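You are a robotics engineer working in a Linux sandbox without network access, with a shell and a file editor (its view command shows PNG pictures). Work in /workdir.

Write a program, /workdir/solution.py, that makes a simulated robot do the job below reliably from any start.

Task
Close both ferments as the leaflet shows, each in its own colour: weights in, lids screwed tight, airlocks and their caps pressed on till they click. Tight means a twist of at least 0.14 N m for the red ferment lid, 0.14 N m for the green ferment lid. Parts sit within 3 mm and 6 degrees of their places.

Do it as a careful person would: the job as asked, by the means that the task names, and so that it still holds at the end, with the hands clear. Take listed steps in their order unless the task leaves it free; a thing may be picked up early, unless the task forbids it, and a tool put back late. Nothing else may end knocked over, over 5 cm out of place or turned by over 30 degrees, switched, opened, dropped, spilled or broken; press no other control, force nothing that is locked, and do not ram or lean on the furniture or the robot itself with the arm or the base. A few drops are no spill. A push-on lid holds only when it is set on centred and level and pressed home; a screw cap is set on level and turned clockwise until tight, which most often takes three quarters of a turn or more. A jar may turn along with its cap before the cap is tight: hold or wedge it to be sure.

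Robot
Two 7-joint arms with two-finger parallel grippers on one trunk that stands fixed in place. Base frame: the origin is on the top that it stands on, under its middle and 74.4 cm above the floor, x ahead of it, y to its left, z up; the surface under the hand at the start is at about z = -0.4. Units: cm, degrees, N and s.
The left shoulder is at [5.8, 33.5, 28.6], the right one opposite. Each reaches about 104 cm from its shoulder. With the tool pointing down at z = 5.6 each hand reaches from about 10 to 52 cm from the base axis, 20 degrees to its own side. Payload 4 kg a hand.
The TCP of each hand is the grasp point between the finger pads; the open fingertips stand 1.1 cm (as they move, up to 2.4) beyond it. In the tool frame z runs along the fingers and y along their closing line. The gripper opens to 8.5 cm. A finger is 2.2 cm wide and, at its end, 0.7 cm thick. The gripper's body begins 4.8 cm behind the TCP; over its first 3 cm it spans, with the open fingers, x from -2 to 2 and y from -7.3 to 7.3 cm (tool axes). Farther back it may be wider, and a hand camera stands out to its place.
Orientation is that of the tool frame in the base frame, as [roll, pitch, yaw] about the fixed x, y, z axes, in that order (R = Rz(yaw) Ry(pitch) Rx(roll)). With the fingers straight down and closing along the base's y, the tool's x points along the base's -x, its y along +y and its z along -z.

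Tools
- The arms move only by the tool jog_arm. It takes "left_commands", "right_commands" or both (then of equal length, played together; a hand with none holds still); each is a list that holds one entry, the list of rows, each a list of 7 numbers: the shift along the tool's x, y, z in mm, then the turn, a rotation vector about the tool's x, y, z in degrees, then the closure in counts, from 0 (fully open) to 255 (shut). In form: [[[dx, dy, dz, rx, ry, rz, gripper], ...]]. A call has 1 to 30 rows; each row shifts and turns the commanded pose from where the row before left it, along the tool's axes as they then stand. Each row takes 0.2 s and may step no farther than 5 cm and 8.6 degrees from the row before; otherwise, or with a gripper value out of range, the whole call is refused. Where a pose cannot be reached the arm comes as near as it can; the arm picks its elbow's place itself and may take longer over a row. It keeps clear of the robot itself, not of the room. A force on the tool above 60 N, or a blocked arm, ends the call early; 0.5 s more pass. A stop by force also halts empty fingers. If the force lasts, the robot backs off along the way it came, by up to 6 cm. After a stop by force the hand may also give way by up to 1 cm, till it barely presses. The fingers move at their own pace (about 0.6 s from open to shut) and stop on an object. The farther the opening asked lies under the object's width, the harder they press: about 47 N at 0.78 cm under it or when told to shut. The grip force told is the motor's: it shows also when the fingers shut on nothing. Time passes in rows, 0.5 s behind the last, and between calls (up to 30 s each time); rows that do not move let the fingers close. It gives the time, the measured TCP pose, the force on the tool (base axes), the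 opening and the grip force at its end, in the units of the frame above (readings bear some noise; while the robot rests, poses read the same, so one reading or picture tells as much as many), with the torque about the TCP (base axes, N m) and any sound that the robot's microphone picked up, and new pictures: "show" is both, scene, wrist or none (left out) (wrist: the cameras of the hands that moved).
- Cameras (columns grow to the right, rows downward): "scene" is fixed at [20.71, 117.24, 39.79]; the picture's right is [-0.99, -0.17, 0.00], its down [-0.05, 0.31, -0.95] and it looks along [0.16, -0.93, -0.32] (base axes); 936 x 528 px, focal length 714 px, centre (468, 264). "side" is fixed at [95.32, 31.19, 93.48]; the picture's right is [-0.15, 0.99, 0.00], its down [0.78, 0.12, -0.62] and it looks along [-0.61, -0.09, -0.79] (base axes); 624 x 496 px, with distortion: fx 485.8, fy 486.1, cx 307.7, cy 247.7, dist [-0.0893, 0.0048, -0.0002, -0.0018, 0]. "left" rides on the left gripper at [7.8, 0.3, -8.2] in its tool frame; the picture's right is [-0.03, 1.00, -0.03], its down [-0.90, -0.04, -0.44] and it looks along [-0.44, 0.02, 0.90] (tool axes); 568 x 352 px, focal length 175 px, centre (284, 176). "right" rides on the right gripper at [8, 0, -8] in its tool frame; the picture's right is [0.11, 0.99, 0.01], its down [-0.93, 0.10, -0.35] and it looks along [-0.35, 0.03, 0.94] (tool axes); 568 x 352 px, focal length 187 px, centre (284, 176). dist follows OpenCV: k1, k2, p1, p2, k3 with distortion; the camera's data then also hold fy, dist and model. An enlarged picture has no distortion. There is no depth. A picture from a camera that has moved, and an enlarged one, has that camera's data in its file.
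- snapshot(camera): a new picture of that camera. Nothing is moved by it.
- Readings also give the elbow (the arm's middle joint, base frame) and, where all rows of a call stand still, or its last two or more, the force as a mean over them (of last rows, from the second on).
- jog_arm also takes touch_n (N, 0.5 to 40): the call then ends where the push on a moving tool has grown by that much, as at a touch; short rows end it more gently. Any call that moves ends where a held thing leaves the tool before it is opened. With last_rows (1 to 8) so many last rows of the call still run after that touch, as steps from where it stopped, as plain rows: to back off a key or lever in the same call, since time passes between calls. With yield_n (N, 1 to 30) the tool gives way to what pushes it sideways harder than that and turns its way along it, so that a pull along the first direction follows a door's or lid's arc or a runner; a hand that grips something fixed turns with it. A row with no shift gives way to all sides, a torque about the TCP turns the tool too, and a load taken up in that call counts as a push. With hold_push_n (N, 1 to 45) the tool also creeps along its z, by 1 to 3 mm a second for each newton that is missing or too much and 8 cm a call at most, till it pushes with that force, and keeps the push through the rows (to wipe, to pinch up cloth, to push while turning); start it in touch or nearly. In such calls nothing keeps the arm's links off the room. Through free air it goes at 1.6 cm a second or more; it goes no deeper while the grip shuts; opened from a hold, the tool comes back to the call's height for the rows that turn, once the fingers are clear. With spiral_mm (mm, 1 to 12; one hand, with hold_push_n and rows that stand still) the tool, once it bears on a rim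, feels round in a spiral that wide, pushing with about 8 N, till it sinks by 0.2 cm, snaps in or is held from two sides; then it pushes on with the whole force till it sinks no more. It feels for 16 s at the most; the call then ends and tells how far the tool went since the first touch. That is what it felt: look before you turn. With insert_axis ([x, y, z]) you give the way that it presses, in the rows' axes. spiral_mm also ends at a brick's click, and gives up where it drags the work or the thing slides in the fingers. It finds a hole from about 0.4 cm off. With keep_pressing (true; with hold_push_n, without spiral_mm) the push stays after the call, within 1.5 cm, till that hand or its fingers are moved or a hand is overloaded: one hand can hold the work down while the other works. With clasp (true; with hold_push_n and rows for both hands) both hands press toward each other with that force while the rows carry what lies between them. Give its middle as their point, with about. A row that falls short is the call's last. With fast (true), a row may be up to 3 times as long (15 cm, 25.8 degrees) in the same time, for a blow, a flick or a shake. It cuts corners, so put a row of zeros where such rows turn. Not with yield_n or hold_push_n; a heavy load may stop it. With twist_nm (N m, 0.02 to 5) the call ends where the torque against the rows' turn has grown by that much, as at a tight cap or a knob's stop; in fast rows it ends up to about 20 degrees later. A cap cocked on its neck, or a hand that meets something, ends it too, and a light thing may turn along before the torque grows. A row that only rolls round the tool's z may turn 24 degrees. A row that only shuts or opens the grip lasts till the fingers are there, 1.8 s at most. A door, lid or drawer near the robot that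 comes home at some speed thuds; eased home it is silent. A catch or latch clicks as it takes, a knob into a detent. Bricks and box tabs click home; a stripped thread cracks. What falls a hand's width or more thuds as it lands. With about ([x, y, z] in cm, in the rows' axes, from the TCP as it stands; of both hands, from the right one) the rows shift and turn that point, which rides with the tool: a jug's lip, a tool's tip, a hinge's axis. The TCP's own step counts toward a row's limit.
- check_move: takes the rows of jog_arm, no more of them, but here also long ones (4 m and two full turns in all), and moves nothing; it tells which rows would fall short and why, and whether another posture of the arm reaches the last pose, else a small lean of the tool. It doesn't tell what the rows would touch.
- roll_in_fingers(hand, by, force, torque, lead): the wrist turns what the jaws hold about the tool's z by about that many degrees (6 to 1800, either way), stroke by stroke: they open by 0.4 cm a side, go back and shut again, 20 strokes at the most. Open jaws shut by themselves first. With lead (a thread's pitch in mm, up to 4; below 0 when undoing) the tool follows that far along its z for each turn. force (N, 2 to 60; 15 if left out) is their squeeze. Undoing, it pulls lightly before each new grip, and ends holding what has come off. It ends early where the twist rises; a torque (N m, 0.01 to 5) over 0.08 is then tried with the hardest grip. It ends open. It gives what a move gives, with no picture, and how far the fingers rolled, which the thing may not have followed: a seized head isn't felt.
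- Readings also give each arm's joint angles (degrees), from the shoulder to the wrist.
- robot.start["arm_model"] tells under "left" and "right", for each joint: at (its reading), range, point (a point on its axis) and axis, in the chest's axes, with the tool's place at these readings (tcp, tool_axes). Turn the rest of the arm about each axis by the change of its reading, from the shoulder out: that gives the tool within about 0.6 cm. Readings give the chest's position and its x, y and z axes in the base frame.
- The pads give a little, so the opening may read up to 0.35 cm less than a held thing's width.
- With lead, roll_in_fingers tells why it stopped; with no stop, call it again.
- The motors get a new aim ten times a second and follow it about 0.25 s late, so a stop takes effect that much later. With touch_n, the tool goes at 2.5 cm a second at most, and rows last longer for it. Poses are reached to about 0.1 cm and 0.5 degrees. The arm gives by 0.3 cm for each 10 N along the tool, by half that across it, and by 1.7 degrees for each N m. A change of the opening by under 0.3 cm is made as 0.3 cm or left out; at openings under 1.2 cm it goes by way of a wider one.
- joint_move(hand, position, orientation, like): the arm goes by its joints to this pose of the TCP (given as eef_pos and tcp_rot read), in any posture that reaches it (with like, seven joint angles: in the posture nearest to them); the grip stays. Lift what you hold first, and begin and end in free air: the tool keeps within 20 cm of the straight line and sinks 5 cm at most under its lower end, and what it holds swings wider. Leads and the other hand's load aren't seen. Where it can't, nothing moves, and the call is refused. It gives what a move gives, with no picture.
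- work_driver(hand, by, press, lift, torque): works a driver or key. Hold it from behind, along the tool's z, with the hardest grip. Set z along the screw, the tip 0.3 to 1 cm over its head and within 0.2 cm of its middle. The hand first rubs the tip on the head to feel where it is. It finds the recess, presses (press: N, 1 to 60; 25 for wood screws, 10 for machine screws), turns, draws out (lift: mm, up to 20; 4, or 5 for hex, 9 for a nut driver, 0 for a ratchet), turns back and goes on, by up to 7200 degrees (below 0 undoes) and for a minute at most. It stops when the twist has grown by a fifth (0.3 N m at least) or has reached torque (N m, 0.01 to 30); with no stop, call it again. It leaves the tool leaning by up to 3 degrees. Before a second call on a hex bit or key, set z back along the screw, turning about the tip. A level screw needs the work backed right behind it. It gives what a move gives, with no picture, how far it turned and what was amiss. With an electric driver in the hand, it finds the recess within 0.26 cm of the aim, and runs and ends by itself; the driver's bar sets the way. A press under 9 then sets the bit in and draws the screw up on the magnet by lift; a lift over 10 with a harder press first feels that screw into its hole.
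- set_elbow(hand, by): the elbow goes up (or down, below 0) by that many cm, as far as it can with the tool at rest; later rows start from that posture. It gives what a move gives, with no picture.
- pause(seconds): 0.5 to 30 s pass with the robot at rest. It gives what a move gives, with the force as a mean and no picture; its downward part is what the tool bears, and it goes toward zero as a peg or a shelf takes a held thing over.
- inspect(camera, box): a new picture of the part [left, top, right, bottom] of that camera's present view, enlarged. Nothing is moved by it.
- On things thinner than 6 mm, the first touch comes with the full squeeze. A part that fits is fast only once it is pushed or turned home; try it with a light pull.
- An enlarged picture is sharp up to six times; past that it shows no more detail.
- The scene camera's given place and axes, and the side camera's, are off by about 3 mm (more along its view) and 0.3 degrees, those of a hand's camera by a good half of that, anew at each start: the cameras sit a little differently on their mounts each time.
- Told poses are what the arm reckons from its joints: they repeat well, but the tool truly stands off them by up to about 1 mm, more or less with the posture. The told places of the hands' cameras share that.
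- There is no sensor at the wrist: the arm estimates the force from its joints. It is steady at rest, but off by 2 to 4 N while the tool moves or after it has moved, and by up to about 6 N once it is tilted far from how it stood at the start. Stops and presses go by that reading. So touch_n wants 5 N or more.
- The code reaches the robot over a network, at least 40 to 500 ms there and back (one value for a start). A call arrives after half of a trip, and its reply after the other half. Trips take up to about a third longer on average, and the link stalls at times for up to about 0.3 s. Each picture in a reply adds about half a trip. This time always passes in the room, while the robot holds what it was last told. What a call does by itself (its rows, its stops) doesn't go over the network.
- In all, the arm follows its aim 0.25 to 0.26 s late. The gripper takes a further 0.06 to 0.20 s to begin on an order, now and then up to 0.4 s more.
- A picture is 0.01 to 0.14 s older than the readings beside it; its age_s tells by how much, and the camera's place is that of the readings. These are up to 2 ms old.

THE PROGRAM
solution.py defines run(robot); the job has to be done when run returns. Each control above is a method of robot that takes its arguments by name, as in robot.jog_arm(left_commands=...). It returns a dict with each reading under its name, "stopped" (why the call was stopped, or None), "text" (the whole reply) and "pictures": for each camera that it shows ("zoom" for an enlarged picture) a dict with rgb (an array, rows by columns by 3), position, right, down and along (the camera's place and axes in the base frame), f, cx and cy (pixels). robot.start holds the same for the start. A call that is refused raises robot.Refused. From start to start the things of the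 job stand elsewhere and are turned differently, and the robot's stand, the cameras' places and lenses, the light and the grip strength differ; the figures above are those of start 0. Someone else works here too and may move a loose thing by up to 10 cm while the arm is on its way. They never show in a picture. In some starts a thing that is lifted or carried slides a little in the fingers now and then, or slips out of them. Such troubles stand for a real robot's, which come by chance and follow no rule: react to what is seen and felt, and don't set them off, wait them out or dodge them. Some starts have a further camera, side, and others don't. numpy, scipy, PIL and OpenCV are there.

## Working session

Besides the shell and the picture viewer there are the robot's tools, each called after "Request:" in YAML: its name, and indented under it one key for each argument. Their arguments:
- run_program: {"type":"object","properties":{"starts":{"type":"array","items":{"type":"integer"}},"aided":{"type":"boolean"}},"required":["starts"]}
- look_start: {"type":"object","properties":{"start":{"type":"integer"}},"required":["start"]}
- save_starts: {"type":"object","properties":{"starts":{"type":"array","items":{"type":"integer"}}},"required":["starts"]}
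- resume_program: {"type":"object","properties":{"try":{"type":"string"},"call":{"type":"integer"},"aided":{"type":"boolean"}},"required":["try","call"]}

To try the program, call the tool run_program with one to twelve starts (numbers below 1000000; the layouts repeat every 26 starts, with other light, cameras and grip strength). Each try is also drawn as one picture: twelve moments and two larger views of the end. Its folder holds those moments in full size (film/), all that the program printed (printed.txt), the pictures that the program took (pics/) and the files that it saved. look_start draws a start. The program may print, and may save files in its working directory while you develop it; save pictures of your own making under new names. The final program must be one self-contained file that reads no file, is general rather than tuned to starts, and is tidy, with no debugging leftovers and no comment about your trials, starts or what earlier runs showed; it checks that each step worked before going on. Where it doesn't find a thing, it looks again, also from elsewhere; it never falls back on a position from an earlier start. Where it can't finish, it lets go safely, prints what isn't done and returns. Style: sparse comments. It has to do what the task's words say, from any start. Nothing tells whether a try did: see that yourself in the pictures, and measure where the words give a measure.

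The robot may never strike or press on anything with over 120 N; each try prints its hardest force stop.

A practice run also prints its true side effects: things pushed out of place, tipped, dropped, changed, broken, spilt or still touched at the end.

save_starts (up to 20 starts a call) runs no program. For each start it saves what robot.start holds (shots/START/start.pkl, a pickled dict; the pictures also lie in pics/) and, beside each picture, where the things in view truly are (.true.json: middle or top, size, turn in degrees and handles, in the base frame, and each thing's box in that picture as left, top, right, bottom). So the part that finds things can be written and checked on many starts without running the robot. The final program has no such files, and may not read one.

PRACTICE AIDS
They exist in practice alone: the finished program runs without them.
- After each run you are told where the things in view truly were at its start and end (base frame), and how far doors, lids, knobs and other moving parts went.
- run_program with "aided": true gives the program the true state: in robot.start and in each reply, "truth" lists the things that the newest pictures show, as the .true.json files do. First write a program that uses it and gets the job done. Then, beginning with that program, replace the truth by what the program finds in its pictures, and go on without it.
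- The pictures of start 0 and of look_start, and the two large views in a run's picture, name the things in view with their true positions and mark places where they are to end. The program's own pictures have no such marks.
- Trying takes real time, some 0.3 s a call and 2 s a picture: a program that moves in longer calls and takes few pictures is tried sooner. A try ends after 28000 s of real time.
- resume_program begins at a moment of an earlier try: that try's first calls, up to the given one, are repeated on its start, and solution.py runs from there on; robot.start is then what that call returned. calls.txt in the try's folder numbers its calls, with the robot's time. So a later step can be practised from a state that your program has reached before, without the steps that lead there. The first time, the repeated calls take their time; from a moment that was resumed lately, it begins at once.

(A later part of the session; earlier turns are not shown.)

Request:
run_program:
  starts: [320,326,327,328,330,331,332,333,334]

```text
start 320: the program ran to its end; ended at 1373 s after 759 calls; force stops 0; side effects: none; picture: runs/063_start320/film.png
truly, at the start (base frame, cm): ferment stand middle [22.6, 0.7, 0.8], turned -55.0 degrees; chilli jar middle [17.6, 39.2, 6.1], turned -94.0 degrees; pickle weight middle [21.0, 19.8, 1.4], turned -2.0 degrees; airlock bell middle [20.2, 48.4, 0.2], turned 176.0 degrees; gherkin jar middle [35.7, -43.6, 6.1], turned -90.0 degrees; pickle weight middle [26.5, -44.9, 1.8], turned -84.0 degrees; airlock bell middle [38.5, -37.7, 2.3], turned -82.0 degrees; red ferment lid middle [17.0, 28.6, 1.4], turned 119.0 degrees; red airlock middle [31.9, 26.7, 1.9], turned 130.0 degrees; red airlock cap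 middle [32.9, 32.8, 0.6], turned 14.0 degrees; green ferment lid middle [25.6, -35.9, 1.4], turned -84.0 degrees; green airlock middle [34.8, -35.0, 4.6], turned -84.0 degrees; green airlock cap middle [21.5, -25.9, 1.0], turned 67.0 degrees; ferment leaflet middle [50.7, 31.1, 12.4], turned -81.0 degrees; butter muslin middle [50.9, -3.1, 2.3], its own corners [[37.7, -2.7, 2.9], [48.0, -11.2, -0.4], [53.5, -14.3, 1.2], [50.6, -2.5, 5.7]], 29% lying open; enamel tray middle [49.5, -6.6, 0.4], turned -81.0 degrees
truly, at the end (base frame, cm): ferment stand middle [22.7, 0.7, 0.8], turned -55.0 degrees; chilli jar middle [19.7, 5.6, 6.4], turned 180.0 degrees; pickle weight middle [19.6, 5.6, 9.9], turned -111.0 degrees; airlock bell middle [19.6, 5.6, 16.8], turned -22.0 degrees; gherkin jar middle [26.1, -3.5, 6.4], turned -43.0 degrees; pickle weight middle [26.0, -3.5, 9.9], turned -50.0 degrees; airlock bell middle [26.0, -3.6, 16.8], turned -13.0 degrees; red ferment lid middle [19.7, 5.6, 11.9], turned 41.0 degrees; red airlock middle [19.7, 5.6, 15.9], turned 21.0 degrees; red airlock cap middle [19.7, 5.6, 20.0], turned 80.0 degrees; green ferment lid middle [26.1, -3.5, 11.9], turned -97.0 degrees; green airlock middle [26.1, -3.5, 15.9], turned -33.0 degrees; green airlock cap middle [26.1, -3.5, 20.0], turned 56.0 degrees; address label middle [32.1, -88.1, 6.7], turned -84.0 degrees; fruit leather box middle [19.0, -83.4, 0.9], turned -80.0 degrees; little jam jar middle [8.7, -85.5, 2.6], turned -76.0 degrees
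Setback: the green ferment's jar slipped out.
Both ferments are closed.

start 326: the program ran to its end; ended at 993 s after 658 calls; force stops 0; side effects: none; picture: runs/063_start326/film.png
truly, at the start (base frame, cm): ferment stand middle [20.6, 9.0, 1.5], turned -51.0 degrees; chilli jar middle [25.9, 41.9, 6.8], turned 102.0 degrees; pickle weight middle [18.0, 40.1, 2.5], turned 165.0 degrees; airlock bell middle [24.4, 60.3, 3.0], turned 146.0 degrees; gherkin jar middle [41.7, -24.8, 6.8], turned -79.0 degrees; pickle weight middle [32.9, -27.7, 2.5], turned -73.0 degrees; airlock bell middle [42.0, -11.7, 3.0], turned -38.0 degrees; red ferment lid middle [20.0, 50.1, 2.1], turned 1.0 degrees; red airlock middle [28.0, 50.7, 2.7], turned -54.0 degrees; red airlock cap middle [12.1, 58.7, 1.7], turned -73.0 degrees; green ferment lid middle [30.4, -19.0, 2.1], turned -73.0 degrees; green airlock middle [39.2, -16.4, 5.3], turned -73.0 degrees; green airlock cap middle [24.3, -11.7, 1.7], turned 142.0 degrees; ferment leaflet middle [49.9, 54.9, 13.1], turned -83.0 degrees; butter muslin middle [52.6, 19.0, 3.0], its own corners [[39.3, 19.0, 3.7], [50.0, 10.8, 0.3], [55.5, 8.0, 1.8], [52.4, 19.6, 6.5]], 28% lying open; enamel tray middle [51.3, 15.4, 1.1], turned -79.0 degrees
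truly, at the end (base frame, cm): ferment stand middle [20.7, 9.0, 1.5], turned -51.0 degrees; chilli jar middle [17.3, 13.6, 7.1], turned 108.0 degrees; pickle weight middle [17.5, 13.5, 10.6], turned 96.0 degrees; airlock bell middle [17.3, 13.7, 17.5], turned 17.0 degrees; gherkin jar middle [24.4, 5.0, 7.1], turned -48.0 degrees; pickle weight middle [24.4, 4.8, 10.6], turned -55.0 degrees; airlock bell middle [24.4, 5.0, 17.5], turned -52.0 degrees; red ferment lid middle [17.3, 13.6, 12.6], turned -178.0 degrees; red airlock middle [17.3, 13.6, 16.6], turned 32.0 degrees; red airlock cap middle [17.3, 13.6, 20.7], turned 101.0 degrees; green ferment lid middle [24.4, 5.0, 12.6], turned -116.0 degrees; green airlock middle [24.4, 5.0, 16.6], turned -79.0 degrees; green airlock cap middle [24.4, 5.0, 20.7], turned 152.0 degrees; little jam jar middle [16.8, -69.5, 3.3], turned -70.0 degrees; little honey jar middle [18.5, -80.4, 3.3], turned -70.0 degrees; mint tea caddy middle [28.7, -77.8, 3.4], turned -88.0 degrees
Both ferments are closed.

start 327: the program ran to its end; ended at 999 s after 654 calls; force stops 0; side effects: none; picture: runs/063_start327/film.png
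truly, at the start (base frame, cm): ferment stand middle [19.3, -10.4, 1.2], turned -95.0 degrees; chilli jar middle [26.3, 18.0, 6.5], turned 10.0 degrees; pickle weight middle [16.9, 17.8, 2.1], turned -4.0 degrees; airlock bell middle [28.6, 41.6, 2.6], turned -53.0 degrees; gherkin jar middle [30.8, -46.9, 6.5], turned -85.0 degrees; pickle weight middle [21.8, -49.0, 2.1], turned -79.0 degrees; airlock bell middle [25.8, -31.7, 2.6], turned 41.0 degrees; red ferment lid middle [21.4, 26.9, 1.7], turned -111.0 degrees; red airlock middle [27.8, 23.9, 2.3], turned -43.0 degrees; red airlock cap middle [17.8, 41.8, 1.4], turned 29.0 degrees; green ferment lid middle [20.1, -40.1, 1.7], turned -79.0 degrees; green airlock middle [39.1, -27.5, 1.1], turned 180.0 degrees; green airlock cap middle [23.2, -27.4, 1.4], turned -16.0 degrees; ferment leaflet middle [53.5, 33.1, 12.8], turned -91.0 degrees; butter muslin middle [56.0, -1.6, 2.7], its own corners [[43.2, 2.2, 3.4], [51.1, -8.7, -0.1], [55.8, -13.1, 1.5], [55.9, -0.9, 6.1]], 28% lying open; enamel tray middle [53.7, -4.6, 0.8], turned -95.0 degrees
truly, at the end (base frame, cm): ferment stand middle [19.3, -10.4, 1.2], turned -95.0 degrees; chilli jar middle [20.0, -4.7, 6.8], turned 21.0 degrees; pickle weight middle [20.1, -5.0, 10.2], turned -9.0 degrees; airlock bell middle [20.1, -4.7, 17.1], turned -114.0 degrees; gherkin jar middle [19.0, -16.0, 6.8], turned -117.0 degrees; pickle weight middle [18.8, -16.1, 10.2], turned -36.0 degrees; airlock bell middle [18.9, -16.1, 17.1], turned 47.0 degrees; red ferment lid middle [20.0, -4.7, 12.2], turned 171.0 degrees; red airlock middle [20.0, -4.7, 16.3], turned -46.0 degrees; red airlock cap middle [20.0, -4.7, 20.3], turned -51.0 degrees; green ferment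 lid middle [19.0, -16.0, 12.2], turned -124.0 degrees; green airlock middle [19.0, -16.0, 16.3], turned -152.0 degrees; green airlock cap middle [19.0, -16.0, 20.3], turned -5.0 degrees; address label middle [18.4, -91.9, 7.0], turned -91.0 degrees; label feeder middle [21.0, -91.9, 3.3], turned -91.0 degrees; fruit leather box middle [8.4, -86.9, 1.3], turned -124.0 degrees
Both ferments are closed.

start 328: the program ran to its end; ended at 1012 s after 676 calls; force stops 0; side effects: none; picture: runs/063_start328/film.png
truly, at the start (base frame, cm): ferment stand middle [26.6, -11.5, 1.0], turned -62.0 degrees; chilli jar middle [30.0, 19.6, 6.3], turned 63.0 degrees; pickle weight middle [20.8, 17.7, 1.9], turned 5.0 degrees; airlock bell middle [29.3, 35.3, 2.4], turned -46.0 degrees; gherkin jar middle [40.7, -50.2, 6.3], turned -94.0 degrees; pickle weight middle [31.5, -50.8, 1.9], turned -88.0 degrees; airlock bell middle [41.9, -33.6, 2.4], turned 27.0 degrees; red ferment lid middle [18.9, 26.4, 1.5], turned 168.0 degrees; red airlock middle [32.9, 36.0, 2.1], turned -82.0 degrees; red airlock cap middle [21.3, 37.4, 1.2], turned -76.0 degrees; green ferment lid middle [31.3, -41.8, 1.5], turned -88.0 degrees; green airlock middle [40.5, -41.5, 4.8], turned -88.0 degrees; green airlock cap middle [32.2, -31.5, 1.2], turned 119.0 degrees; ferment leaflet middle [53.7, 34.2, 12.6], turned -83.0 degrees; chilli board middle [27.0, 28.4, 0.5], turned -83.0 degrees; butter muslin middle [53.6, -3.5, 2.5], its own corners [[41.0, -7.7, 3.4], [53.6, -12.1, -0.2], [59.8, -13.2, 1.4], [53.1, -3.0, 5.9]], 28% lying open
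truly, at the end (base frame, cm): ferment stand middle [26.6, -11.5, 1.0], turned -62.0 degrees; chilli jar middle [24.4, -6.5, 6.6], turned 7.0 degrees; pickle weight middle [24.4, -6.3, 10.0], turned -18.0 degrees; airlock bell middle [24.4, -6.5, 17.0], turned -98.0 degrees; gherkin jar middle [29.5, -16.1, 6.6], turned -34.0 degrees; pickle weight middle [29.5, -16.3, 10.0], turned -77.0 degrees; airlock bell middle [29.5, -16.1, 17.0], turned 70.0 degrees; red ferment lid middle [24.4, -6.5, 12.1], turned 68.0 degrees; red airlock middle [24.4, -6.5, 16.1], turned 25.0 degrees; red airlock cap middle [24.4, -6.5, 20.1], turned -104.0 degrees; green ferment lid middle [29.5, -16.1, 12.1], turned -136.0 degrees; green airlock middle [29.5, -16.1, 16.1], turned -33.0 degrees; green airlock cap middle [29.5, -16.1, 20.1], turned 132.0 degrees; fruit leather box middle [21.6, -91.8, 3.8], turned 20.0 degrees; little jam jar middle [14.0, -91.3, 2.7], turned -75.0 degrees; address label middle [37.4, -93.7, 6.8], turned -83.0 degrees
Setback: the red ferment's jar slipped out.
Both ferments are closed.

start 330: the program ran to its end; ended at 1001 s after 691 calls; force stops 0; side effects: none; picture: runs/063_start330/film.png
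truly, at the start (base frame, cm): ferment stand middle [20.8, -7.1, 1.1], turned -119.0 degrees; chilli jar middle [37.2, 22.3, 6.4], turned -110.0 degrees; pickle weight middle [26.7, 22.3, 2.1], turned -98.0 degrees; airlock bell middle [36.1, 35.5, 2.6], turned -147.0 degrees; gherkin jar middle [24.4, -50.4, 6.4], turned -105.0 degrees; pickle weight middle [15.3, -49.4, 2.1], turned -99.0 degrees; airlock bell middle [24.7, -31.3, 2.6], turned 159.0 degrees; red ferment lid middle [28.0, 31.2, 1.7], turned -98.0 degrees; red airlock middle [29.0, 39.8, 2.3], turned -77.0 degrees; red airlock cap middle [21.6, 24.5, 1.0], turned -9.0 degrees; green ferment lid middle [16.6, -40.5, 1.7], turned -99.0 degrees; green airlock middle [41.0, -44.0, 1.1], turned -18.0 degrees; green airlock cap middle [15.4, -28.6, 1.3], turned 146.0 degrees; ferment leaflet middle [60.1, 24.3, 12.8], turned -94.0 degrees; chilli board middle [32.4, 30.1, 0.7], turned -98.0 degrees; butter muslin middle [53.8, -10.9, 2.7], its own corners [[40.5, -9.5, 3.4], [50.2, -18.7, -0.1], [55.5, -22.2, 1.5], [53.5, -10.2, 6.1]], 28% lying open
truly, at the end (base frame, cm): ferment stand middle [20.8, -7.0, 1.1], turned -119.0 degrees; chilli jar middle [23.6, -2.4, 6.7], turned -175.0 degrees; pickle weight middle [23.5, -2.4, 10.2], turned -103.0 degrees; airlock bell middle [23.5, -2.4, 17.1], turned 147.0 degrees; gherkin jar middle [18.5, -12.0, 6.7], turned -7.0 degrees; pickle weight middle [18.5, -11.9, 10.2], turned -16.0 degrees; airlock bell middle [18.5, -12.0, 17.1], turned 171.0 degrees; red ferment lid middle [23.6, -2.4, 12.2], turned 165.0 degrees; red airlock middle [23.6, -2.4, 16.3], turned 25.0 degrees; red airlock cap middle [23.6, -2.4, 20.3], turned 20.0 degrees; green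 ferment lid middle [18.5, -12.0, 12.2], turned 173.0 degrees; green airlock middle [18.5, -12.0, 16.3], turned -10.0 degrees; green airlock cap middle [18.5, -12.0, 20.3], turned -142.0 degrees; address label middle [9.9, -92.5, 7.0], turned -99.0 degrees; label feeder middle [12.4, -92.9, 3.2], turned -99.0 degrees; fruit leather box middle [-1.6, -84.8, 4.0], turned 173.0 degrees
Both ferments are closed.

start 331: the program ran to its end; ended at 985 s after 630 calls; force stops 0; side effects: none; picture: runs/063_start331/film.png
truly, at the start (base frame, cm): ferment stand middle [30.3, -11.1, 1.6], turned -85.0 degrees; chilli jar middle [44.5, 20.0, 4.4], turned -88.0 degrees; pickle weight middle [22.5, 13.7, 2.6], turned -180.0 degrees; airlock bell middle [20.9, 32.0, 3.1], turned 22.0 degrees; gherkin jar middle [41.1, -51.3, 6.9], turned -90.0 degrees; pickle weight middle [32.0, -52.5, 2.6], turned -84.0 degrees; airlock bell middle [37.3, -32.6, 3.1], turned 73.0 degrees; red ferment lid middle [28.9, 18.5, 2.2], turned 91.0 degrees; red airlock middle [32.4, 38.6, 2.8], turned 41.0 degrees; red airlock cap middle [20.6, 36.7, 1.8], turned 6.0 degrees; green ferment lid middle [31.1, -43.5, 2.2], turned -84.0 degrees; green airlock middle [40.3, -42.6, 5.4], turned -84.0 degrees; green airlock cap middle [27.3, -33.5, 1.8], turned -154.0 degrees; ferment leaflet middle [58.2, 25.7, 13.2], turned -86.0 degrees; blue t-shirt middle [65.6, -47.7, 2.8], its own corners (two of the hem, then the upper outer ends) [[74.3, -40.6, 0.1], [68.2, -50.1, 4.9], [65.0, -47.5, 0.1], [72.6, -55.1, 0.1]], the middle of its top edge [62.6, -53.9, 0.1], 22% lying open; butter muslin middle [53.8, -9.2, 3.2], its own corners [[40.6, -7.1, 3.9], [49.8, -16.9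, 0.4], [55.0, -20.6, 2.0], [53.6, -8.5, 6.5]], 28% lying open
truly, at the end (base frame, cm): ferment stand middle [30.4, -11.0, 1.6], turned -85.0 degrees; chilli jar middle [30.0, -5.4, 7.2], turned 110.0 degrees; pickle weight middle [29.9, -5.4, 10.7], turned 151.0 degrees; airlock bell middle [30.0, -5.5, 17.6], turned 31.0 degrees; gherkin jar middle [31.0, -16.5, 7.2], turned -45.0 degrees; pickle weight middle [31.0, -16.4, 10.7], turned -25.0 degrees; airlock bell middle [31.1, -16.6, 17.6], turned 112.0 degrees; red ferment lid middle [30.0, -5.4, 12.7], turned -14.0 degrees; red airlock middle [30.0, -5.4, 16.8], turned 22.0 degrees; red airlock cap middle [30.0, -5.4, 20.8], turned -17.0 degrees; green ferment lid middle [31.0, -16.5, 12.7], turned -130.0 degrees; green airlock middle [31.0, -16.5, 16.8], turned -34.0 degrees; green airlock cap middle [31.0, -16.5, 20.8], turned -180.0 degrees; fruit leather box middle [22.9, -90.8, 4.5], turned -173.0 degrees; little jam jar middle [12.5, -92.8, 3.4], turned -76.0 degrees; address label middle [35.9, -95.6, 7.5], turned -84.0 degrees
Both ferments are closed.

start 332: the program ran to its end; ended at 994 s after 653 calls; force stops 0; side effects: none; picture: runs/063_start332/film.png
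truly, at the start (base frame, cm): ferment stand middle [23.9, -14.9, 1.3], turned -119.0 degrees; chilli jar middle [36.4, 14.9, 6.6], turned -19.0 degrees; pickle weight middle [20.0, 13.7, 2.3], turned 148.0 degrees; airlock bell middle [30.8, 25.5, 2.8], turned 160.0 degrees; gherkin jar middle [29.4, -57.8, 6.6], turned -98.0 degrees; pickle weight middle [17.2, -38.8, 2.3], turned -145.0 degrees; airlock bell middle [28.9, -37.6, 2.8], turned -139.0 degrees; red ferment lid middle [23.3, 21.7, 1.9], turned -92.0 degrees; red airlock middle [29.7, 30.5, 2.5], turned -102.0 degrees; red airlock cap middle [22.6, 29.7, 1.5], turned 161.0 degrees; green ferment lid middle [20.6, -48.8, 1.9], turned -92.0 degrees; green airlock middle [26.9, -41.9, 2.5], turned -23.0 degrees; green airlock cap middle [33.5, -39.2, 1.5], turned 145.0 degrees; ferment leaflet middle [53.9, 21.0, 12.9], turned -94.0 degrees; blue t-shirt middle [56.9, -52.6, 2.8], its own corners (two of the hem, then the upper outer ends) [[50.2, -55.2, -0.2], [56.7, -49.8, -0.1], [64.9, -58.8, -0.2], [50.0, -43.7, -0.2]], the middle of its top edge [68.2, -51.2, -0.2], 22% lying open; butter muslin middle [52.5, -13.0, 2.8], its own corners [[39.4, -11.0, 3.6], [48.6, -20.7, 0.1], [53.8, -24.5, 1.6], [52.3, -12.4, 6.2]], 28% lying open
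truly, at the end (base frame, cm): ferment stand middle [23.9, -14.8, 1.3], turned -119.0 degrees; chilli jar middle [26.7, -10.0, 6.9], turned -11.0 degrees; pickle weight middle [26.7, -10.0, 10.4], turned 108.0 degrees; airlock bell middle [26.8, -9.9, 17.3], turned 152.0 degrees; gherkin jar middle [21.4, -19.7, 6.9], turned -66.0 degrees; pickle weight middle [21.4, -19.7, 10.4], turned -99.0 degrees; airlock bell middle [21.3, -19.7, 17.3], turned -130.0 degrees; red ferment lid middle [26.7, -10.0, 12.4], turned 178.0 degrees; red airlock middle [26.7, -10.0, 16.4], turned 84.0 degrees; red airlock cap middle [26.7, -10.0, 20.5], turned -173.0 degrees; green ferment lid middle [21.4, -19.7, 12.4], turned -92.0 degrees; green airlock middle [21.4, -19.7, 16.4], turned -37.0 degrees; green airlock cap middle [21.4, -19.7, 20.5], turned -138.0 degrees; address label middle [19.6, -101.3, 7.2], turned -92.0 degrees
Setback: the red ferment's weight has moved.
Both ferments are closed.

start 333: the program ran to its end; ended at 1257 s after 731 calls; force stops 0; side effects: none; picture: runs/063_start333/film.png
truly, at the start (base frame, cm): ferment stand middle [25.8, -13.5, 1.1], turned -98.0 degrees; chilli jar middle [28.1, 17.3, 6.4], turned 79.0 degrees; pickle weight middle [35.9, 32.8, 2.0], turned -176.0 degrees; airlock bell middle [42.7, 25.4, 0.4], turned 90.0 degrees; gherkin jar middle [33.0, -54.9, 6.4], turned -105.0 degrees; pickle weight middle [23.9, -53.7, 2.0], turned -99.0 degrees; airlock bell middle [35.7, -38.4, 2.5], turned -99.0 degrees; red ferment lid middle [31.4, 26.1, 1.6], turned -132.0 degrees; red airlock middle [18.4, 22.3, 1.0], turned -72.0 degrees; red airlock cap middle [27.9, 36.7, 1.3], turned -23.0 degrees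; green ferment lid middle [25.3, -44.9, 1.6], turned -99.0 degrees; green airlock middle [41.6, -37.7, 1.9], turned 23.0 degrees; green airlock cap middle [30.3, -34.1, 1.3], turned 7.0 degrees; ferment leaflet middle [58.8, 27.9, 12.7], turned -88.0 degrees; butter muslin middle [56.6, -10.0, 2.6], its own corners [[43.3, -9.6, 3.3], [53.6, -18.1, -0.1], [59.1, -21.2, 1.5], [56.3, -9.4, 6.0]], 28% lying open; enamel tray middle [55.1, -13.5, 0.7], turned -81.0 degrees
truly, at the end (base frame, cm): ferment stand middle [25.8, -13.5, 1.1], turned -98.0 degrees; chilli jar middle [26.8, -7.9, 6.7], turned 77.0 degrees; pickle weight middle [26.8, -7.7, 10.1], turned 107.0 degrees; airlock bell middle [26.8, -7.9, 17.1], turned -57.0 degrees; gherkin jar middle [25.2, -19.0, 6.7], turned -41.0 degrees; pickle weight middle [25.1, -18.9, 10.1], turned -49.0 degrees; airlock bell middle [25.0, -19.1, 17.1], turned -44.0 degrees; red ferment lid middle [26.8, -7.9, 12.2], turned 135.0 degrees; red airlock middle [26.8, -7.9, 16.2], turned -123.0 degrees; red airlock cap middle [26.8, -7.9, 20.2], turned -77.0 degrees; green ferment lid middle [25.2, -19.0, 12.2], turned -138.0 degrees; green airlock middle [25.2, -19.0, 16.2], turned -54.0 degrees; green airlock cap middle [25.2, -19.0, 20.2], turned 88.0 degrees; address label middle [23.4, -95.5, 6.9], turned -92.0 degrees; fruit leather box middle [14.3, -91.7, 1.7], turned -91.0 degrees; label feeder middle [26.0, -95.6, 3.2], turned -92.0 degrees
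Both ferments are closed.

start 334: the program ran to its end; ended at 1260 s after 822 calls; force stops 0; side effects: none; picture: runs/063_start334/film.png
truly, at the start (base frame, cm): ferment stand middle [17.8, -11.1, 1.0], turned -107.0 degrees; chilli jar middle [35.7, 15.5, 6.3], turned 52.0 degrees; pickle weight middle [23.9, 19.0, 1.9], turned -173.0 degrees; airlock bell middle [33.9, 40.2, 2.4], turned 155.0 degrees; gherkin jar middle [24.5, -50.7, 6.3], turned -111.0 degrees; pickle weight middle [15.6, -48.6, 1.9], turned -105.0 degrees; airlock bell middle [28.9, -31.2, 2.4], turned 74.0 degrees; red ferment lid middle [31.3, 30.2, 1.5], turned -34.0 degrees; red airlock middle [41.5, 32.3, 2.1], turned -82.0 degrees; red airlock cap middle [30.0, 37.5, 1.2], turned -103.0 degrees; green ferment lid middle [17.9, -39.9, 1.5], turned -105.0 degrees; green airlock middle [26.8, -42.4, 4.8], turned -105.0 degrees; green airlock cap middle [20.1, -31.7, 1.2], turned -91.0 degrees; ferment leaflet middle [60.1, 21.1, 12.6], turned -97.0 degrees; butter muslin middle [56.2, -12.7, 2.5], its own corners [[43.2, -10.3, 3.2], [52.2, -20.3, -0.3], [57.2, -24.2, 1.3], [56.1, -12.1, 5.9]], 28% lying open; enamel tray middle [54.3, -16.0, 0.6], turned -90.0 degrees
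truly, at the end (base frame, cm): ferment stand middle [18.0, -11.3, 1.0], turned -106.0 degrees; chilli jar middle [20.0, -5.9, 6.6], turned 64.0 degrees; pickle weight middle [20.0, -6.0, 10.0], turned -174.0 degrees; airlock bell middle [19.8, -6.0, 16.9], turned 71.0 degrees; gherkin jar middle [16.9, -16.7, 6.6], turned -109.0 degrees; pickle weight middle [17.0, -16.8, 10.0], turned -11.0 degrees; airlock bell middle [16.8, -16.7, 16.9], turned 74.0 degrees; red ferment lid middle [20.0, -5.9, 12.0], turned 142.0 degrees; red airlock middle [20.0, -5.9, 16.1], turned 28.0 degrees; red airlock cap middle [20.0, -5.9, 20.1], turned -105.0 degrees; green ferment lid middle [16.9, -16.7, 12.0], turned 27.0 degrees; green airlock middle [16.9, -16.7, 16.1], turned -133.0 degrees; green airlock cap middle [16.9, -16.7, 20.1], turned -32.0 degrees; address label middle [8.4, -92.3, 6.8], turned -99.0 degrees; label feeder middle [11.0, -92.7, 3.1], turned -99.0 degrees
Setback: the green ferment's jar does not go in.
Setback: the green ferment's airlock slipped out.
Setback: the red ferment's bell slipped out.
Both ferments are closed.
```

```bash
cd /workdir && ls && md5sum solution.py && wc -l src/* && ls runs | tail -5
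```

```text
build.py
data
dev
dr.sh
ds.sh
e
ed.py
lg.sh
lib.py
log.txt
mont.py
pics
py
runs
shots
sm.sh
solution.py
src
src_v1
src_v10
src_v2
src_v3
src_v4
src_v5
src_v6
src_v7
src_v8
src_v9
start0
tl.py
tmp
819ba3a19ad8e497b99d8d7594096e81  solution.py
  149 src/00_head.py
  118 src/10_chain.py
  138 src/15_shapes.py
  123 src/20_view.py
  291 src/25_fit.py
  205 src/30_world.py
  161 src/40_hand.py
  272 src/50_plan.py
  529 src/60_job.py
 1986 total
063_start330
063_start331
063_start332
063_start333
063_start334
```

```bash
cd /workdir && cat src/60_job.py
```

```text
# ---------------------------------------------------------------- the job

STATIONS = (((32, 53, 49), (34, 41, 0), 25), ((46, 28, 49), (35, 31, 0), 0), ((28, 7, 49), (32, 19, 0), 25))
ASIDE = np.vstack([np.zeros(3), circle(4, 0, 8), circle(8.5, 1, 8), circle(10, 6, 8)])
# How far back and down a level hand may go to see past its fingers.
RETREATS = ((0, 0), (9, 1), (9, 7), (16, 7))
OVER_SEAT = ((3.5, 15), (5, 22))
BEFORE_END = ((2, 16), (5, 20), (9, 17), (9, 30), (16, 22))
CARRIERS = {None: (RING, LEVEL), 'jar': (JAR_IN_RING, SIDEWAYS), 'lid': (SHAPES['lid'], LEVEL),
            'airlock': (SHAPES['airlock'], (1, 1, 1, 0.3, 0.3, 1))}
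# Where the fingertips can bear on a part: the height of its top and the opening that meets it.
TOPS = {'lid': (1.6, 3.7), 'airlock': (8.5, 2.4), 'cap': (1.3, 1.6)}
# A jar that slides in the fingers is still held by its neck.
SQUEEZE, NECK = 0.9, 5.3
TIGHT = 0.14
THREAD, THREAD_RISE, STROKE = 450, 0.5, 250
TRIES = 8


class Job:
    def __init__(self, robot):
        self.robot, self.readings = robot, dict(robot.start)
        self.hands = [Hand(robot, self.readings, side) for side in ('left', 'right')]
        self.hands[0].other, self.hands[1].other = self.hands[::-1]
        self.world = World([hand.chain.shoulder for hand in self.hands])
        self.surveys, self.lost = 0, True

    # ------------------------------------------------------------ moving about

    def unwind(self, hand):
        """Rows let the elbow sag sideways by degrees; set it upright where there is room to."""
        def way_up():
            return np.linspace(hand.read('joint angles'), hand.posture, 9)

        if abs(hand.read('joint angles')[2]) < 25:
            return
        # From far down, a move by the joints would swing the tool wide.
        if norm(np.ptp(hand.chain.forward(way_up()).p, axis=0)) > 1.5:
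            hand.raise_elbow()
        if clearance(self.world, hand, way_up()).min() > 1.5:
            hand.swing_to(hand.pose, hand.posture)

    def drive(self, hand, postures, by_joints):
        """Go through the postures leg by leg; tell whether the arm kept to them."""
        for first in range(0, len(postures) - 1, 16):
            leg = postures[first:first + 17]
            path = hand.chain.forward(leg)
            # Rows leave it open which way a straight wrist will bend.
            if by_joints or np.abs(leg[:, 5]).min() < 10:
                stopped = any(hand.swing_to(path[i], leg[i]) for i in range(len(leg) - 1, 0, -4)[::-1])
            else:
                stopped = hand.follow(path)
            if stopped:
                raise Lost(f'the {hand.side} hand met something on its way')
            if not hand.pose.near(path[-1], 0.9, 1.5):
                return False
            self.unwind(hand)
        return True

    def travel(self, hand, goal):
        chain = hand.chain
        for by_joints in (False, True, False):
            postures = np.vstack([chain.nearest(goal, hand.posture), chain.easiest(goal)])
            posture = postures[np.argmin(chain.strain(postures) + [0, 1])]
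            if chain.slack(posture) < 0:
                break
            if self.drive(hand, route(self.world, hand, posture), by_joints):
                return
        raise Setback(f'out of reach for the {hand.side} hand')

    def park(self, hand):
        place = np.array([18, 72, 40]) * hand.mirror
        rest = Pose(place, frame(-UP, place - hand.chain.shoulder))
        if not hand.pose.near(rest, 3, 12):
            self.travel(hand, rest)

    def ease(self, hand, goal, speed=1.5, touch=8):
        """Move gently toward the goal till something is touched; return how far it still is."""
        way = unit(goal.p - hand.pose.p)
        for _ in range(4):
            before = hand.pose.p
            if not hand.line(goal, speed, touch_n=touch) or (hand.pose.p - before) @ way < 0.1:
                break
        return (goal.p - hand.pose.p) @ way

    # ------------------------------------------------------------ looking

    def survey(self):
        """Look over the whole bench, from a little elsewhere each time."""
        panoramas, triples = [], []
        elsewhere = min(self.surveys, 1) * 5 * direction(90, 137 * (self.surveys - 1))
        self.surveys += 1
        for hand in self.hands:
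            if hand.pose.p[2] < 35:
                hand.line(Pose(at_height(hand.pose.p, 37), hand.pose.rot))
        for hand in self.hands:
            self.park(hand.other)
            hand.opening = OPEN
            for eye, aim, pitch in STATIONS:
                rot = frame(np.subtract(aim, eye) * hand.mirror, X) @ turn(Y, 10)
                eye = eye * hand.mirror + elsewhere
                self.travel(hand, Pose(eye - rot @ hand.mount.p, rot))
                if hand.correction is ORIGIN:
                    hand.calibrate()
                panoramas.append(hand.panorama())
                rot = rot @ turn(Y, pitch)
                triples.append([])
                for shift in (0, -7 * X, 7 * Y * hand.mirror):
                    hand.line(Pose(eye + shift - rot @ hand.mount.p, rot))
                    triples[-1].append(hand.snapshot())
        self.world.read_furniture(panoramas)
        self.world.read_parts(panoramas)
        del panoramas
        self.world.read_clutter([surface_points(triple, self.world.table) for triple in triples])
        self.lost = False

    def onlooker(self, point, rings):
        """The hand that looks most easily at this point, open and with the other out of its way."""
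        hand = min(self.hands, key=lambda hand: np.sort(effort(hand, overlooks(hand, point, rings)))[25])
        self.park(hand.other)
        hand.grip(OPEN)
        return hand

    def watch(self, hand, shape, pose, tools, count=2, margin=1.2, without=(), endwise=False):
        views = []
        for tool in vantages(self.world, hand, shape, pose, tools, count, [hand.part, *without], endwise):
            self.travel(hand, tool)
            views.append(hand.look(shape, pose, margin))
        return views

    def hunt(self, part):
        """Search the surroundings of where the part was last, and failing that the whole bench."""
        if part.pose:
            spot, rings = Pose(at_height(part.middle, self.world.table + THICK)), [(5, 39), (14, 39)]
            hand = self.onlooker(spot.p, rings)
            views = self.watch(hand, PATCH, spot, overlooks(hand, spot.p, rings), 3, without=self.world.parts.values())
            fit = self.world.seek(part, views, spot.p[:2, None] + [-17, 17])
            if fit.match > 0.85 * part.shape.sure:
                part.pose, part.astray = fit.pose, False
                return
        self.survey()
        if not part.pose:
            raise Setback(f'the {part} is not in sight')

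    def confirm(self, part, views):
        """Measure a loose part in close views; tell whether it is still there in the last of them."""
        shape = part.shape
        ways = [part.pose] if part.lies_either_way else [part.pose, flipped(shape, part.pose)]
        fits = [polish(shape, way, views) for way in ways]
        fit = max(fits, key=lambda fit: fit.match - 0.1 * (fit.pose.axis[2] < -0.2))
        fit = refine(shape, fit.pose, views, start=0.1)
        newest = refine(shape, fit.pose, views[-1:], FIXED, start=0.05)
        if min(fit.match, 1.3 * newest.match) < shape.sure or tint_of(shape, fit.pose, part.colour, views) < 0.15:
            return False
        pose = part.pose = fit.pose
        if shape.ends_alike and not part.lies_either_way:
            mouth_up = pose if pose.axis[2] < 0 else flipped(shape, pose)
            pose = mouth_up if openness(shape, mouth_up, views) > 0 else flipped(shape, mouth_up)
        if angle(pose.axis, UP) < (1.5 if part.kind == 'airlock' else 7):
            pose = refine(shape, Pose(pose.at(shape.height / 2) - shape.height / 2 * UP), views, LEVEL, start=0.1).pose
        part.pose = pose
        return pose.p[2] - shape.underside(pose.axis) > self.world.table - 0.7

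    def tell_ends(self, part):
        """Look at both ends of a lying part, and turn its pose round if need be."""
        shape, ways, views = part.shape, [part.pose, flipped(part.shape, part.pose)], []
        for way in ways:
            point = part.middle - (11 + shape.height / 2) * way.axis
            hand = self.onlooker(point, BEFORE_END)
            tools = overlooks(hand, point, BEFORE_END)
            views += self.watch(hand, shape, way, tools, 1, shape.height / 3 + 0.5, [part], endwise=True)
        if shape.ends_alike:
            scores = [openness(shape, track(shape, way, [view], 0.5, 6).pose, [view]) for way, view in zip(ways, views)]
        else:
            scores = [track(shape, way, views, starts=5).match for way in ways]
        part.pose = ways[np.argmax(scores)]

    def check_load(self, hand):
        shape = hand.part.shape
        fit = fit_held(shape, hand.pose, hand.held, hand.look(shape, hand.load, with_load=False))
        if fit.match < 0.85 * shape.sure:
            raise Setback(f'the {hand.part} has slid in the fingers')
        hand.held = hand.pose.inverse() @ fit.pose

    def check_carrier(self, hand, part, hover):
        """Measure what the part goes onto, with the arm that brings it."""
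        world, carrier = self.world, self.world.carrier(part)
        shape, loose = CARRIERS[SEATS[part.kind][0]]
        pose = carrier.pose if carrier else world.ring(part.ferment)
        ahead = at_height(hover.axis, 0)
        tools = hover.shifted(np.vstack([ASIDE - back * ahead - down * norm(ahead) * UP for back, down in RETREATS]))
        fit = realign(shape, pose, self.watch(hand, shape, pose, tools, without=world.stack(part.ferment)), loose)
        if fit.match < shape.sure:
            raise Lost(f'the place for the {part} is not where it was')
        shift = fit.pose.p - pose.p
        for other in world.stack(part.ferment):
            other.pose = fit.pose if other is carrier else other.pose.shifted(shift)
        if not carrier:
            world.stand = world.stand.shifted(shift)

    def is_seated(self, hand, part):
        shape, seat = part.shape, self.world.seat(part)
        hand.grip(OPEN)
        tools = overlooks(hand, seat.at(shape.height), OVER_SEAT)
        views = self.watch(hand, shape, seat, tools, without=[part, *self.world.stack(part.ferment)])
        if part.kind == 'bell':
            airlock = self.world.carrier(part)
            airlock.pose = realign(airlock.shape, airlock.pose, views, SIDEWAYS).pose
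        fit = refine(shape, self.world.seat(part), views, SIDEWAYS)
        if fit.match < 0.75 * shape.sure or norm(fit.pose.p - self.world.seat(part).p) > 0.5:
            return False
        part.pose = fit.pose
        return True

    # ------------------------------------------------------------ taking and setting down

    def approach(self, part):
        """Get a hand over the part, looking closely, till plan and sight agree."""
        if part.lies_either_way:
            self.tell_ends(part)
        pick, views = choose_pick(self.world, self.hands, part), []
        hand = pick.hand
        self.park(hand.other)
        hand.opening = OPEN
        for count in (3 if part.kind == 'jar' else 2, 1, 1):
            views = views[-2:] + self.watch(hand, part.shape, part.pose, pick.hover.shifted(ASIDE), count, 1.5, [part])
            if not self.confirm(part, views):
                part.false_places.append(part.middle)
                raise Setback(f'the {part} is not where it was')
            pick = choose_pick(self.world, [hand], part)
            if hand.pose.near(pick.hover, 12, 35):
                break
        self.travel(hand, pick.hover)
        return pick

    def take(self, part):
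        pick = self.approach(part)
        hand, grasp, shape = pick.hand, pick.grasp, part.shape
        hand.opening = pick.opening
        above = pick.tool.advanced(-max(reach(pick.opening) - grasp.held.place(shape.cloud)[:, 2].min() + 0.8, 2))
        hand.trim(above)
        last = refine(shape, part.pose, [hand.look(shape, part.pose)], RESTING, Pose(part.middle), 0.1)
        if last.match < 0.6 * shape.sure:
            raise Setback(f'the {part} has moved')
        if self.ease(hand, pick.tool, 2.5) > 0.35:
            part.bumps.extend(pick.tool.place(fingertips(grasp.width)))
            raise Setback(f'the fingers met something beside the {part}')
        hand.grip(min(grasp.width, NECK) - SQUEEZE)
        if not -0.5 < hand.width - grasp.width < 0.15:
            part.bumps.extend(pick.tool.place(fingertips(grasp.width)))
            raise Setback(f'the fingers did not close on the {part}')
        part.bumps.clear()
        foot = (hand.pose.inverse() @ part.pose).p
        hand.part, hand.held, hand.taken_at = part, Pose(foot * [1, 0, 1], grasp.held.rot), hand.pose
        hand.line(hand.pose.shifted(5 * UP), 6)
        return pick

    def let_go(self, hand, slack=1.4, clear=3.0):
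        """Open the fingers and draw them back clear of the part."""
        back = reach(hand.width) - hand.held.place(hand.part.shape.cloud)[:, 2].min()
        hand.release(hand.width + slack)
        hand.line(hand.pose.advanced(-back - clear), 6)

    def put(self, hand, tool):
        self.travel(hand, tool.shifted(5 * UP))
        if self.ease(hand, tool.shifted(0.7 * UP), 2.5) < 0.3:
            self.ease(hand, tool.shifted(-0.5 * UP), 1, 6)
        self.let_go(hand, 2.4)

    def set_down(self, hand):
        """Set the held part down in a free place; tell whether it stands as it was held."""
        part = hand.part
        with contextlib.suppress(Setback):
            self.check_load(hand)
        spots = free_spots(self.world, hand, part)
        _, tool, rest = resting_place(self.world, hand, part, hand.held, hand.width, spots)
        if tool is None:
            raise Setback(f'no room to set the {part} down')
        self.put(hand, tool)
        upright, part.pose = angle(part.pose.axis, UP) < 10, rest
        return upright

    # ------------------------------------------------------------ fitting

    def line_up(self, hand):
        """Bring the held part just over its seat; return the tool's pose with the part let in."""
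        world, part = self.world, hand.part
        goal = goal_of(world, part, hand.held, hand.width)
        _, tool = fitting(world, hand, part, hand.held, hand.width)
        rise = part.entry - (goal.p - world.seat(part).p) @ goal.axis
        self.check_carrier(hand, part, tool.shifted((rise + 4) * UP))
        for gap in (2.5, 0.7):
            goal = goal_of(world, part, hand.held, hand.width)
            tool = Pose(goal.p, swing(hand.load.axis, goal.axis) @ hand.load.rot) @ hand.held.inverse()
            if gap > 1:
                self.travel(hand, tool.shifted((rise + gap) * goal.axis))
                self.check_load(hand)
        hand.trim(tool.shifted((rise + gap) * goal.axis))
        return tool

    def shortfall(self, hand):
        seat = self.world.seat(hand.part)
        return (hand.load.p - seat.p) @ seat.axis

    def lower_in(self, hand, tool):
        part = hand.part
        over = 0 if part.kind == 'bell' else 0.1
        if self.ease(hand, tool.shifted(-over * UP), 1.2) > over + 0.35:
            return False
        if part.kind != 'jar':
            hand.trim(Pose(at_height(tool.p, hand.pose.p[2] + over), tool.rot))
        self.let_go(hand, 0.55 if part.kind == 'weight' else 1.4)
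        if not self.is_seated(hand, part):
            raise Setback(f'the {part} does not sit in its place')
        return True

    def walk(self, hand, bell, move):
        """Shift a bell inside its airlock: one fingertip tips it a little and pivots it on its rim."""
        opening, tipping = 3.5, 0.15 * unit(np.cross(UP, move))
        from_tip = Pose(np.array([0, opening / 2 + 0.5, reach(opening)])).inverse()
        top = self.world.seat(bell).at(bell.shape.height)
        tools = Pose(top - (move + tipping) / 2, frame(-UP, tipping)).spun([0, 180]) @ from_tip
        costs = effort(hand, tools) + crowding(self.world, tools, opening, [bell, *self.world.stack(bell.ferment)])
        tool, hand.opening = tools[costs.argmin()], opening
        self.travel(hand, tool.advanced(-5))
        hand.trim(tool.advanced(-2))
        if self.ease(hand, tool.advanced(0.4), 0.8, 5) < 0.8:
            rows = np.arange(25)[:, None]
            pressed, tipped, pivoted = ramp(rows, 0, 3), ramp(rows, 3, 7) - ramp(rows, 19, 24), ramp(rows, 8, 18)
            tips = (hand.pose @ from_tip.inverse()).shifted(pivoted * move + tipped * tipping - 0.14 * pressed * UP)
            hand.follow(tips.spun(-pivoted[:, 0] * np.degrees(norm(move) / bell.shape.radius)) @ from_tip)
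        hand.line(hand.pose.advanced(-0.5), 0.5)
        self.lift_off(hand)

    def centre(self, bell):
        hand = min(self.hands, key=lambda hand: norm(hand.pose.p - bell.middle))
        for leeway in np.linspace(0.15, 0.24, 7):
            move = at_height(self.world.seat(bell).p - bell.pose.p, 0)
            if norm(move) < leeway:
                return
            self.walk(hand, bell, move)
            if not self.is_seated(hand, bell):
                break
        raise Setback(f'the {bell} does not come to the middle')

    def bear_on(self, hand, part):
        """Set the fingertips on top of a part; return how far it stands above its seat."""
        top, opening = TOPS[part.kind]
        tool = Pose(self.world.seat(part).at(top + reach(opening)), frame(-UP, hand.pose.rot[:, 0] + 0.01 * X))
        hand.grip(opening)
        if not hand.pose.near(tool, 6, 10):
            tool = tool.spun(YAWS[effort(hand, tool.spun(YAWS)).argmin()])
            self.travel(hand, tool.advanced(-3))
        hand.trim(tool.advanced(-1))
        self.ease(hand, tool.advanced(0.6), 1)
        return hand.pose.p[2] - tool.p[2]

    def lift_off(self, hand):
        clear = hand.pose.advanced(-4.5)
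        if hand.line(clear, 8):
            hand.line(clear, 8)

    def wind_back(self, hand, lid, wanted):
        """Turn the empty hand back till it has this much room clockwise; return what it has."""
        for _ in range(2):
            back = min(wanted - turning_room(self.world, hand, lid), turning_room(self.world, hand, lid, -1))
            if back > 10:
                rows = int(back / 20) + 1
                hand.jog([[0, 0, 0, 0, 0, -back / rows]] * rows)
        self.unwind(hand)
        return turning_room(self.world, hand, lid)

    def wind(self, hand, lid, degrees):
        """Turn the lid clockwise by its rim, stroke by stroke, pressing it on its thread."""
        grasp, seat = GRASPS['lid'][0], self.world.seat(lid)
        while degrees > 1:
            hand.grip(grasp.width + 1.4)
            stroke = degrees / np.ceil(degrees / STROKE)
            stroke = min(stroke, max(self.wind_back(hand, lid, stroke + 20), 40))
            foot = at_height(seat.p, seat.p[2] + np.clip(lid.pose.p[2] - seat.p[2], 0, THREAD_RISE))
            hand.trim(Pose(foot + grasp.held.p[2] * UP, frame(-UP, hand.pose.rot[:, 0])))
            hand.part, hand.held = lid, grasp.held
            hand.grip(grasp.width - SQUEEZE)
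            axis = Pose(hand.load.p)
            turns = axis.spun(-np.linspace(0, stroke, int(stroke / 8) + 2)) @ axis.inverse()
            hand.follow(turns @ hand.pose, hold_push_n=13)
            self.let_go(hand, clear=2.5)
            degrees -= stroke

    def tighten(self, hand, lid):
        """Wedge the jar in its ring by bearing on the lid while turning it; return the twist and its height."""
        def twist(**options):
            hand.jog([[0, 0, 0, 0, 0, 3]] * 4, **options)
            return hand.read('moment')[2]

        room = self.wind_back(hand, lid, 190)
        idle = np.mean([twist() for _ in range(4)])
        height, torques = self.bear_on(hand, lid), [0]
        for _ in range(np.clip(room // 12 - 4, 5, 10)):
            torque = twist(hold_push_n=35, keep_pressing=True) - idle
            if hand.read('contact_force')[2] > 25:
                torques.append(torque)
            if len(torques) > 4 and np.mean(torques[-3:]) > 1.8 * TIGHT:
                break
        self.lift_off(hand)
        return np.mean(torques[-3:]), height

    def screw_on(self, hand, tool):
        lid = hand.part
        # Let go just short of its thread, the lid centres itself without jolting the weight in the jar.
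        if self.ease(hand, tool.shifted((THREAD_RISE + 0.4) * UP), 0.8) > 0.25:
            return False
        self.let_go(hand, clear=2.5)
        for degrees, margin, leeway in ((THREAD + 15, 1.5, 0.3), (STROKE, 1.25, 0.4), (THREAD, 1, 0.55)):
            with contextlib.suppress(Setback):
                self.wind(hand, lid, degrees)
                torque, height = self.tighten(hand, lid)
                if torque > margin * TIGHT and height < leeway:
                    return True
        lid.tries = TRIES
        raise Setback(f'the {lid} does not come tight')

    def press_on(self, hand, tool):
        part, hand.clicked = hand.part, False
        self.ease(hand, tool, 0.8)
        if self.shortfall(hand) > part.entry - 0.25 and not hand.clicked:
            return False
        way = (-self.world.seat(part).axis @ hand.pose.rot).tolist()
        for force in (15, 24):
            if not hand.clicked:
                hand.jog(np.zeros((6, 6)), hold_push_n=force, insert_axis=way)
        self.let_go(hand)
        if not hand.clicked:
            self.bear_on(hand, part)
            for force in (32, 45, 45):
                if not hand.clicked:
                    hand.jog(np.zeros((8, 6)), hold_push_n=force)
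            self.lift_off(hand)
        if not hand.clicked:
            raise Setback(f'the {part} does not click')
        return True

    def fit(self, part):
        for _ in range(4):
            pick = self.take(part)
            if pick.rest is None:
                break
            if not self.set_down(pick.hand):
                self.hunt(part)
        else:
            raise Setback(f'the {part} does not come to lie so that it can be fitted')
        hand = pick.hand
        join = {'lid': self.screw_on, 'airlock': self.press_on, 'cap': self.press_on}.get(part.kind, self.lower_in)
        for _ in range(3):
            if join(hand, self.line_up(hand)):
                return
            hand.line(hand.pose.shifted((part.entry + 2) * UP), 5)
        raise Setback(f'the {part} does not go in')

    # ------------------------------------------------------------ the whole

    def free(self, hand):
        """Put down whatever the hand holds, and get it clear."""
        if hand.part:
            with contextlib.suppress(Setback, self.robot.Refused):
                self.set_down(hand)
        if hand.part:
            with contextlib.suppress(Setback, self.robot.Refused):
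                self.put(hand, hand.taken_at)
        if hand.part:
            with contextlib.suppress(Dropped):
                self.ease(hand, hand.pose.shifted((self.world.table - hand.pose.p[2]) * UP), 2)
            hand.release(hand.width + 1.4)
        if hand.pose.p[2] < self.world.table + 26:
            hand.grip(hand.width + 0.6)
            hand.line(hand.pose.advanced(-5), 8)

    def fell_in(self, part):
        """Whether a part that only has to lie in its place has got there by itself."""
        seat = self.world.seat(part)
        if part.kind in TOPS or not part.pose or norm((part.middle - seat.p)[:2]) > 2:
            return False
        return self.is_seated(self.onlooker(seat.at(part.shape.height), OVER_SEAT), part)

    def attempt(self, part):
        after_survey = self.lost
        try:
            if self.lost:
                self.survey()
            if not self.fell_in(part):
                if part.astray:
                    self.hunt(part)
                self.fit(part)
            if part.kind == 'bell':
                self.centre(part)
            part.pose, part.fitted = self.world.seat(part), True
        except (Setback, self.robot.Refused) as setback:
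            print(f'Setback: {setback}.')
            part.tries, part.astray = part.tries + 1, True
            for hand in self.hands:
                self.free(hand)
            self.lost |= isinstance(setback, Lost) or part.tries % 3 == 0
            if isinstance(setback, Lost) and after_survey and part.kind == 'weight':
                self.world.carrier(part).fitted = False

    def next_part(self):
        undone = [part for part in self.world.parts.values() if not part.fitted]
        given_up = {part.ferment for part in undone if part.tries >= TRIES}
        return next((part for part in undone if part.ferment not in given_up), None)

    def review(self, cap):
        """See that a finished ferment still stands with its cap on."""
        with contextlib.suppress(Setback, self.robot.Refused):
            cap.fitted = cap.fitted and self.is_seated(self.onlooker(cap.middle, OVER_SEAT), cap)

    def run(self):
        while part := self.next_part():
            self.attempt(part)
        for colour in COLOURS:
            self.review(self.world.parts[colour, 'cap'])
        for hand in self.hands:
            with contextlib.suppress(Setback, self.robot.Refused):
                self.park(hand)
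        undone = [str(part) for part in self.world.parts.values() if not part.fitted]
        print(f"Not done: {', '.join(undone)}." if undone else 'Both ferments are closed.')


def run(robot):
    Job(robot).run()
```

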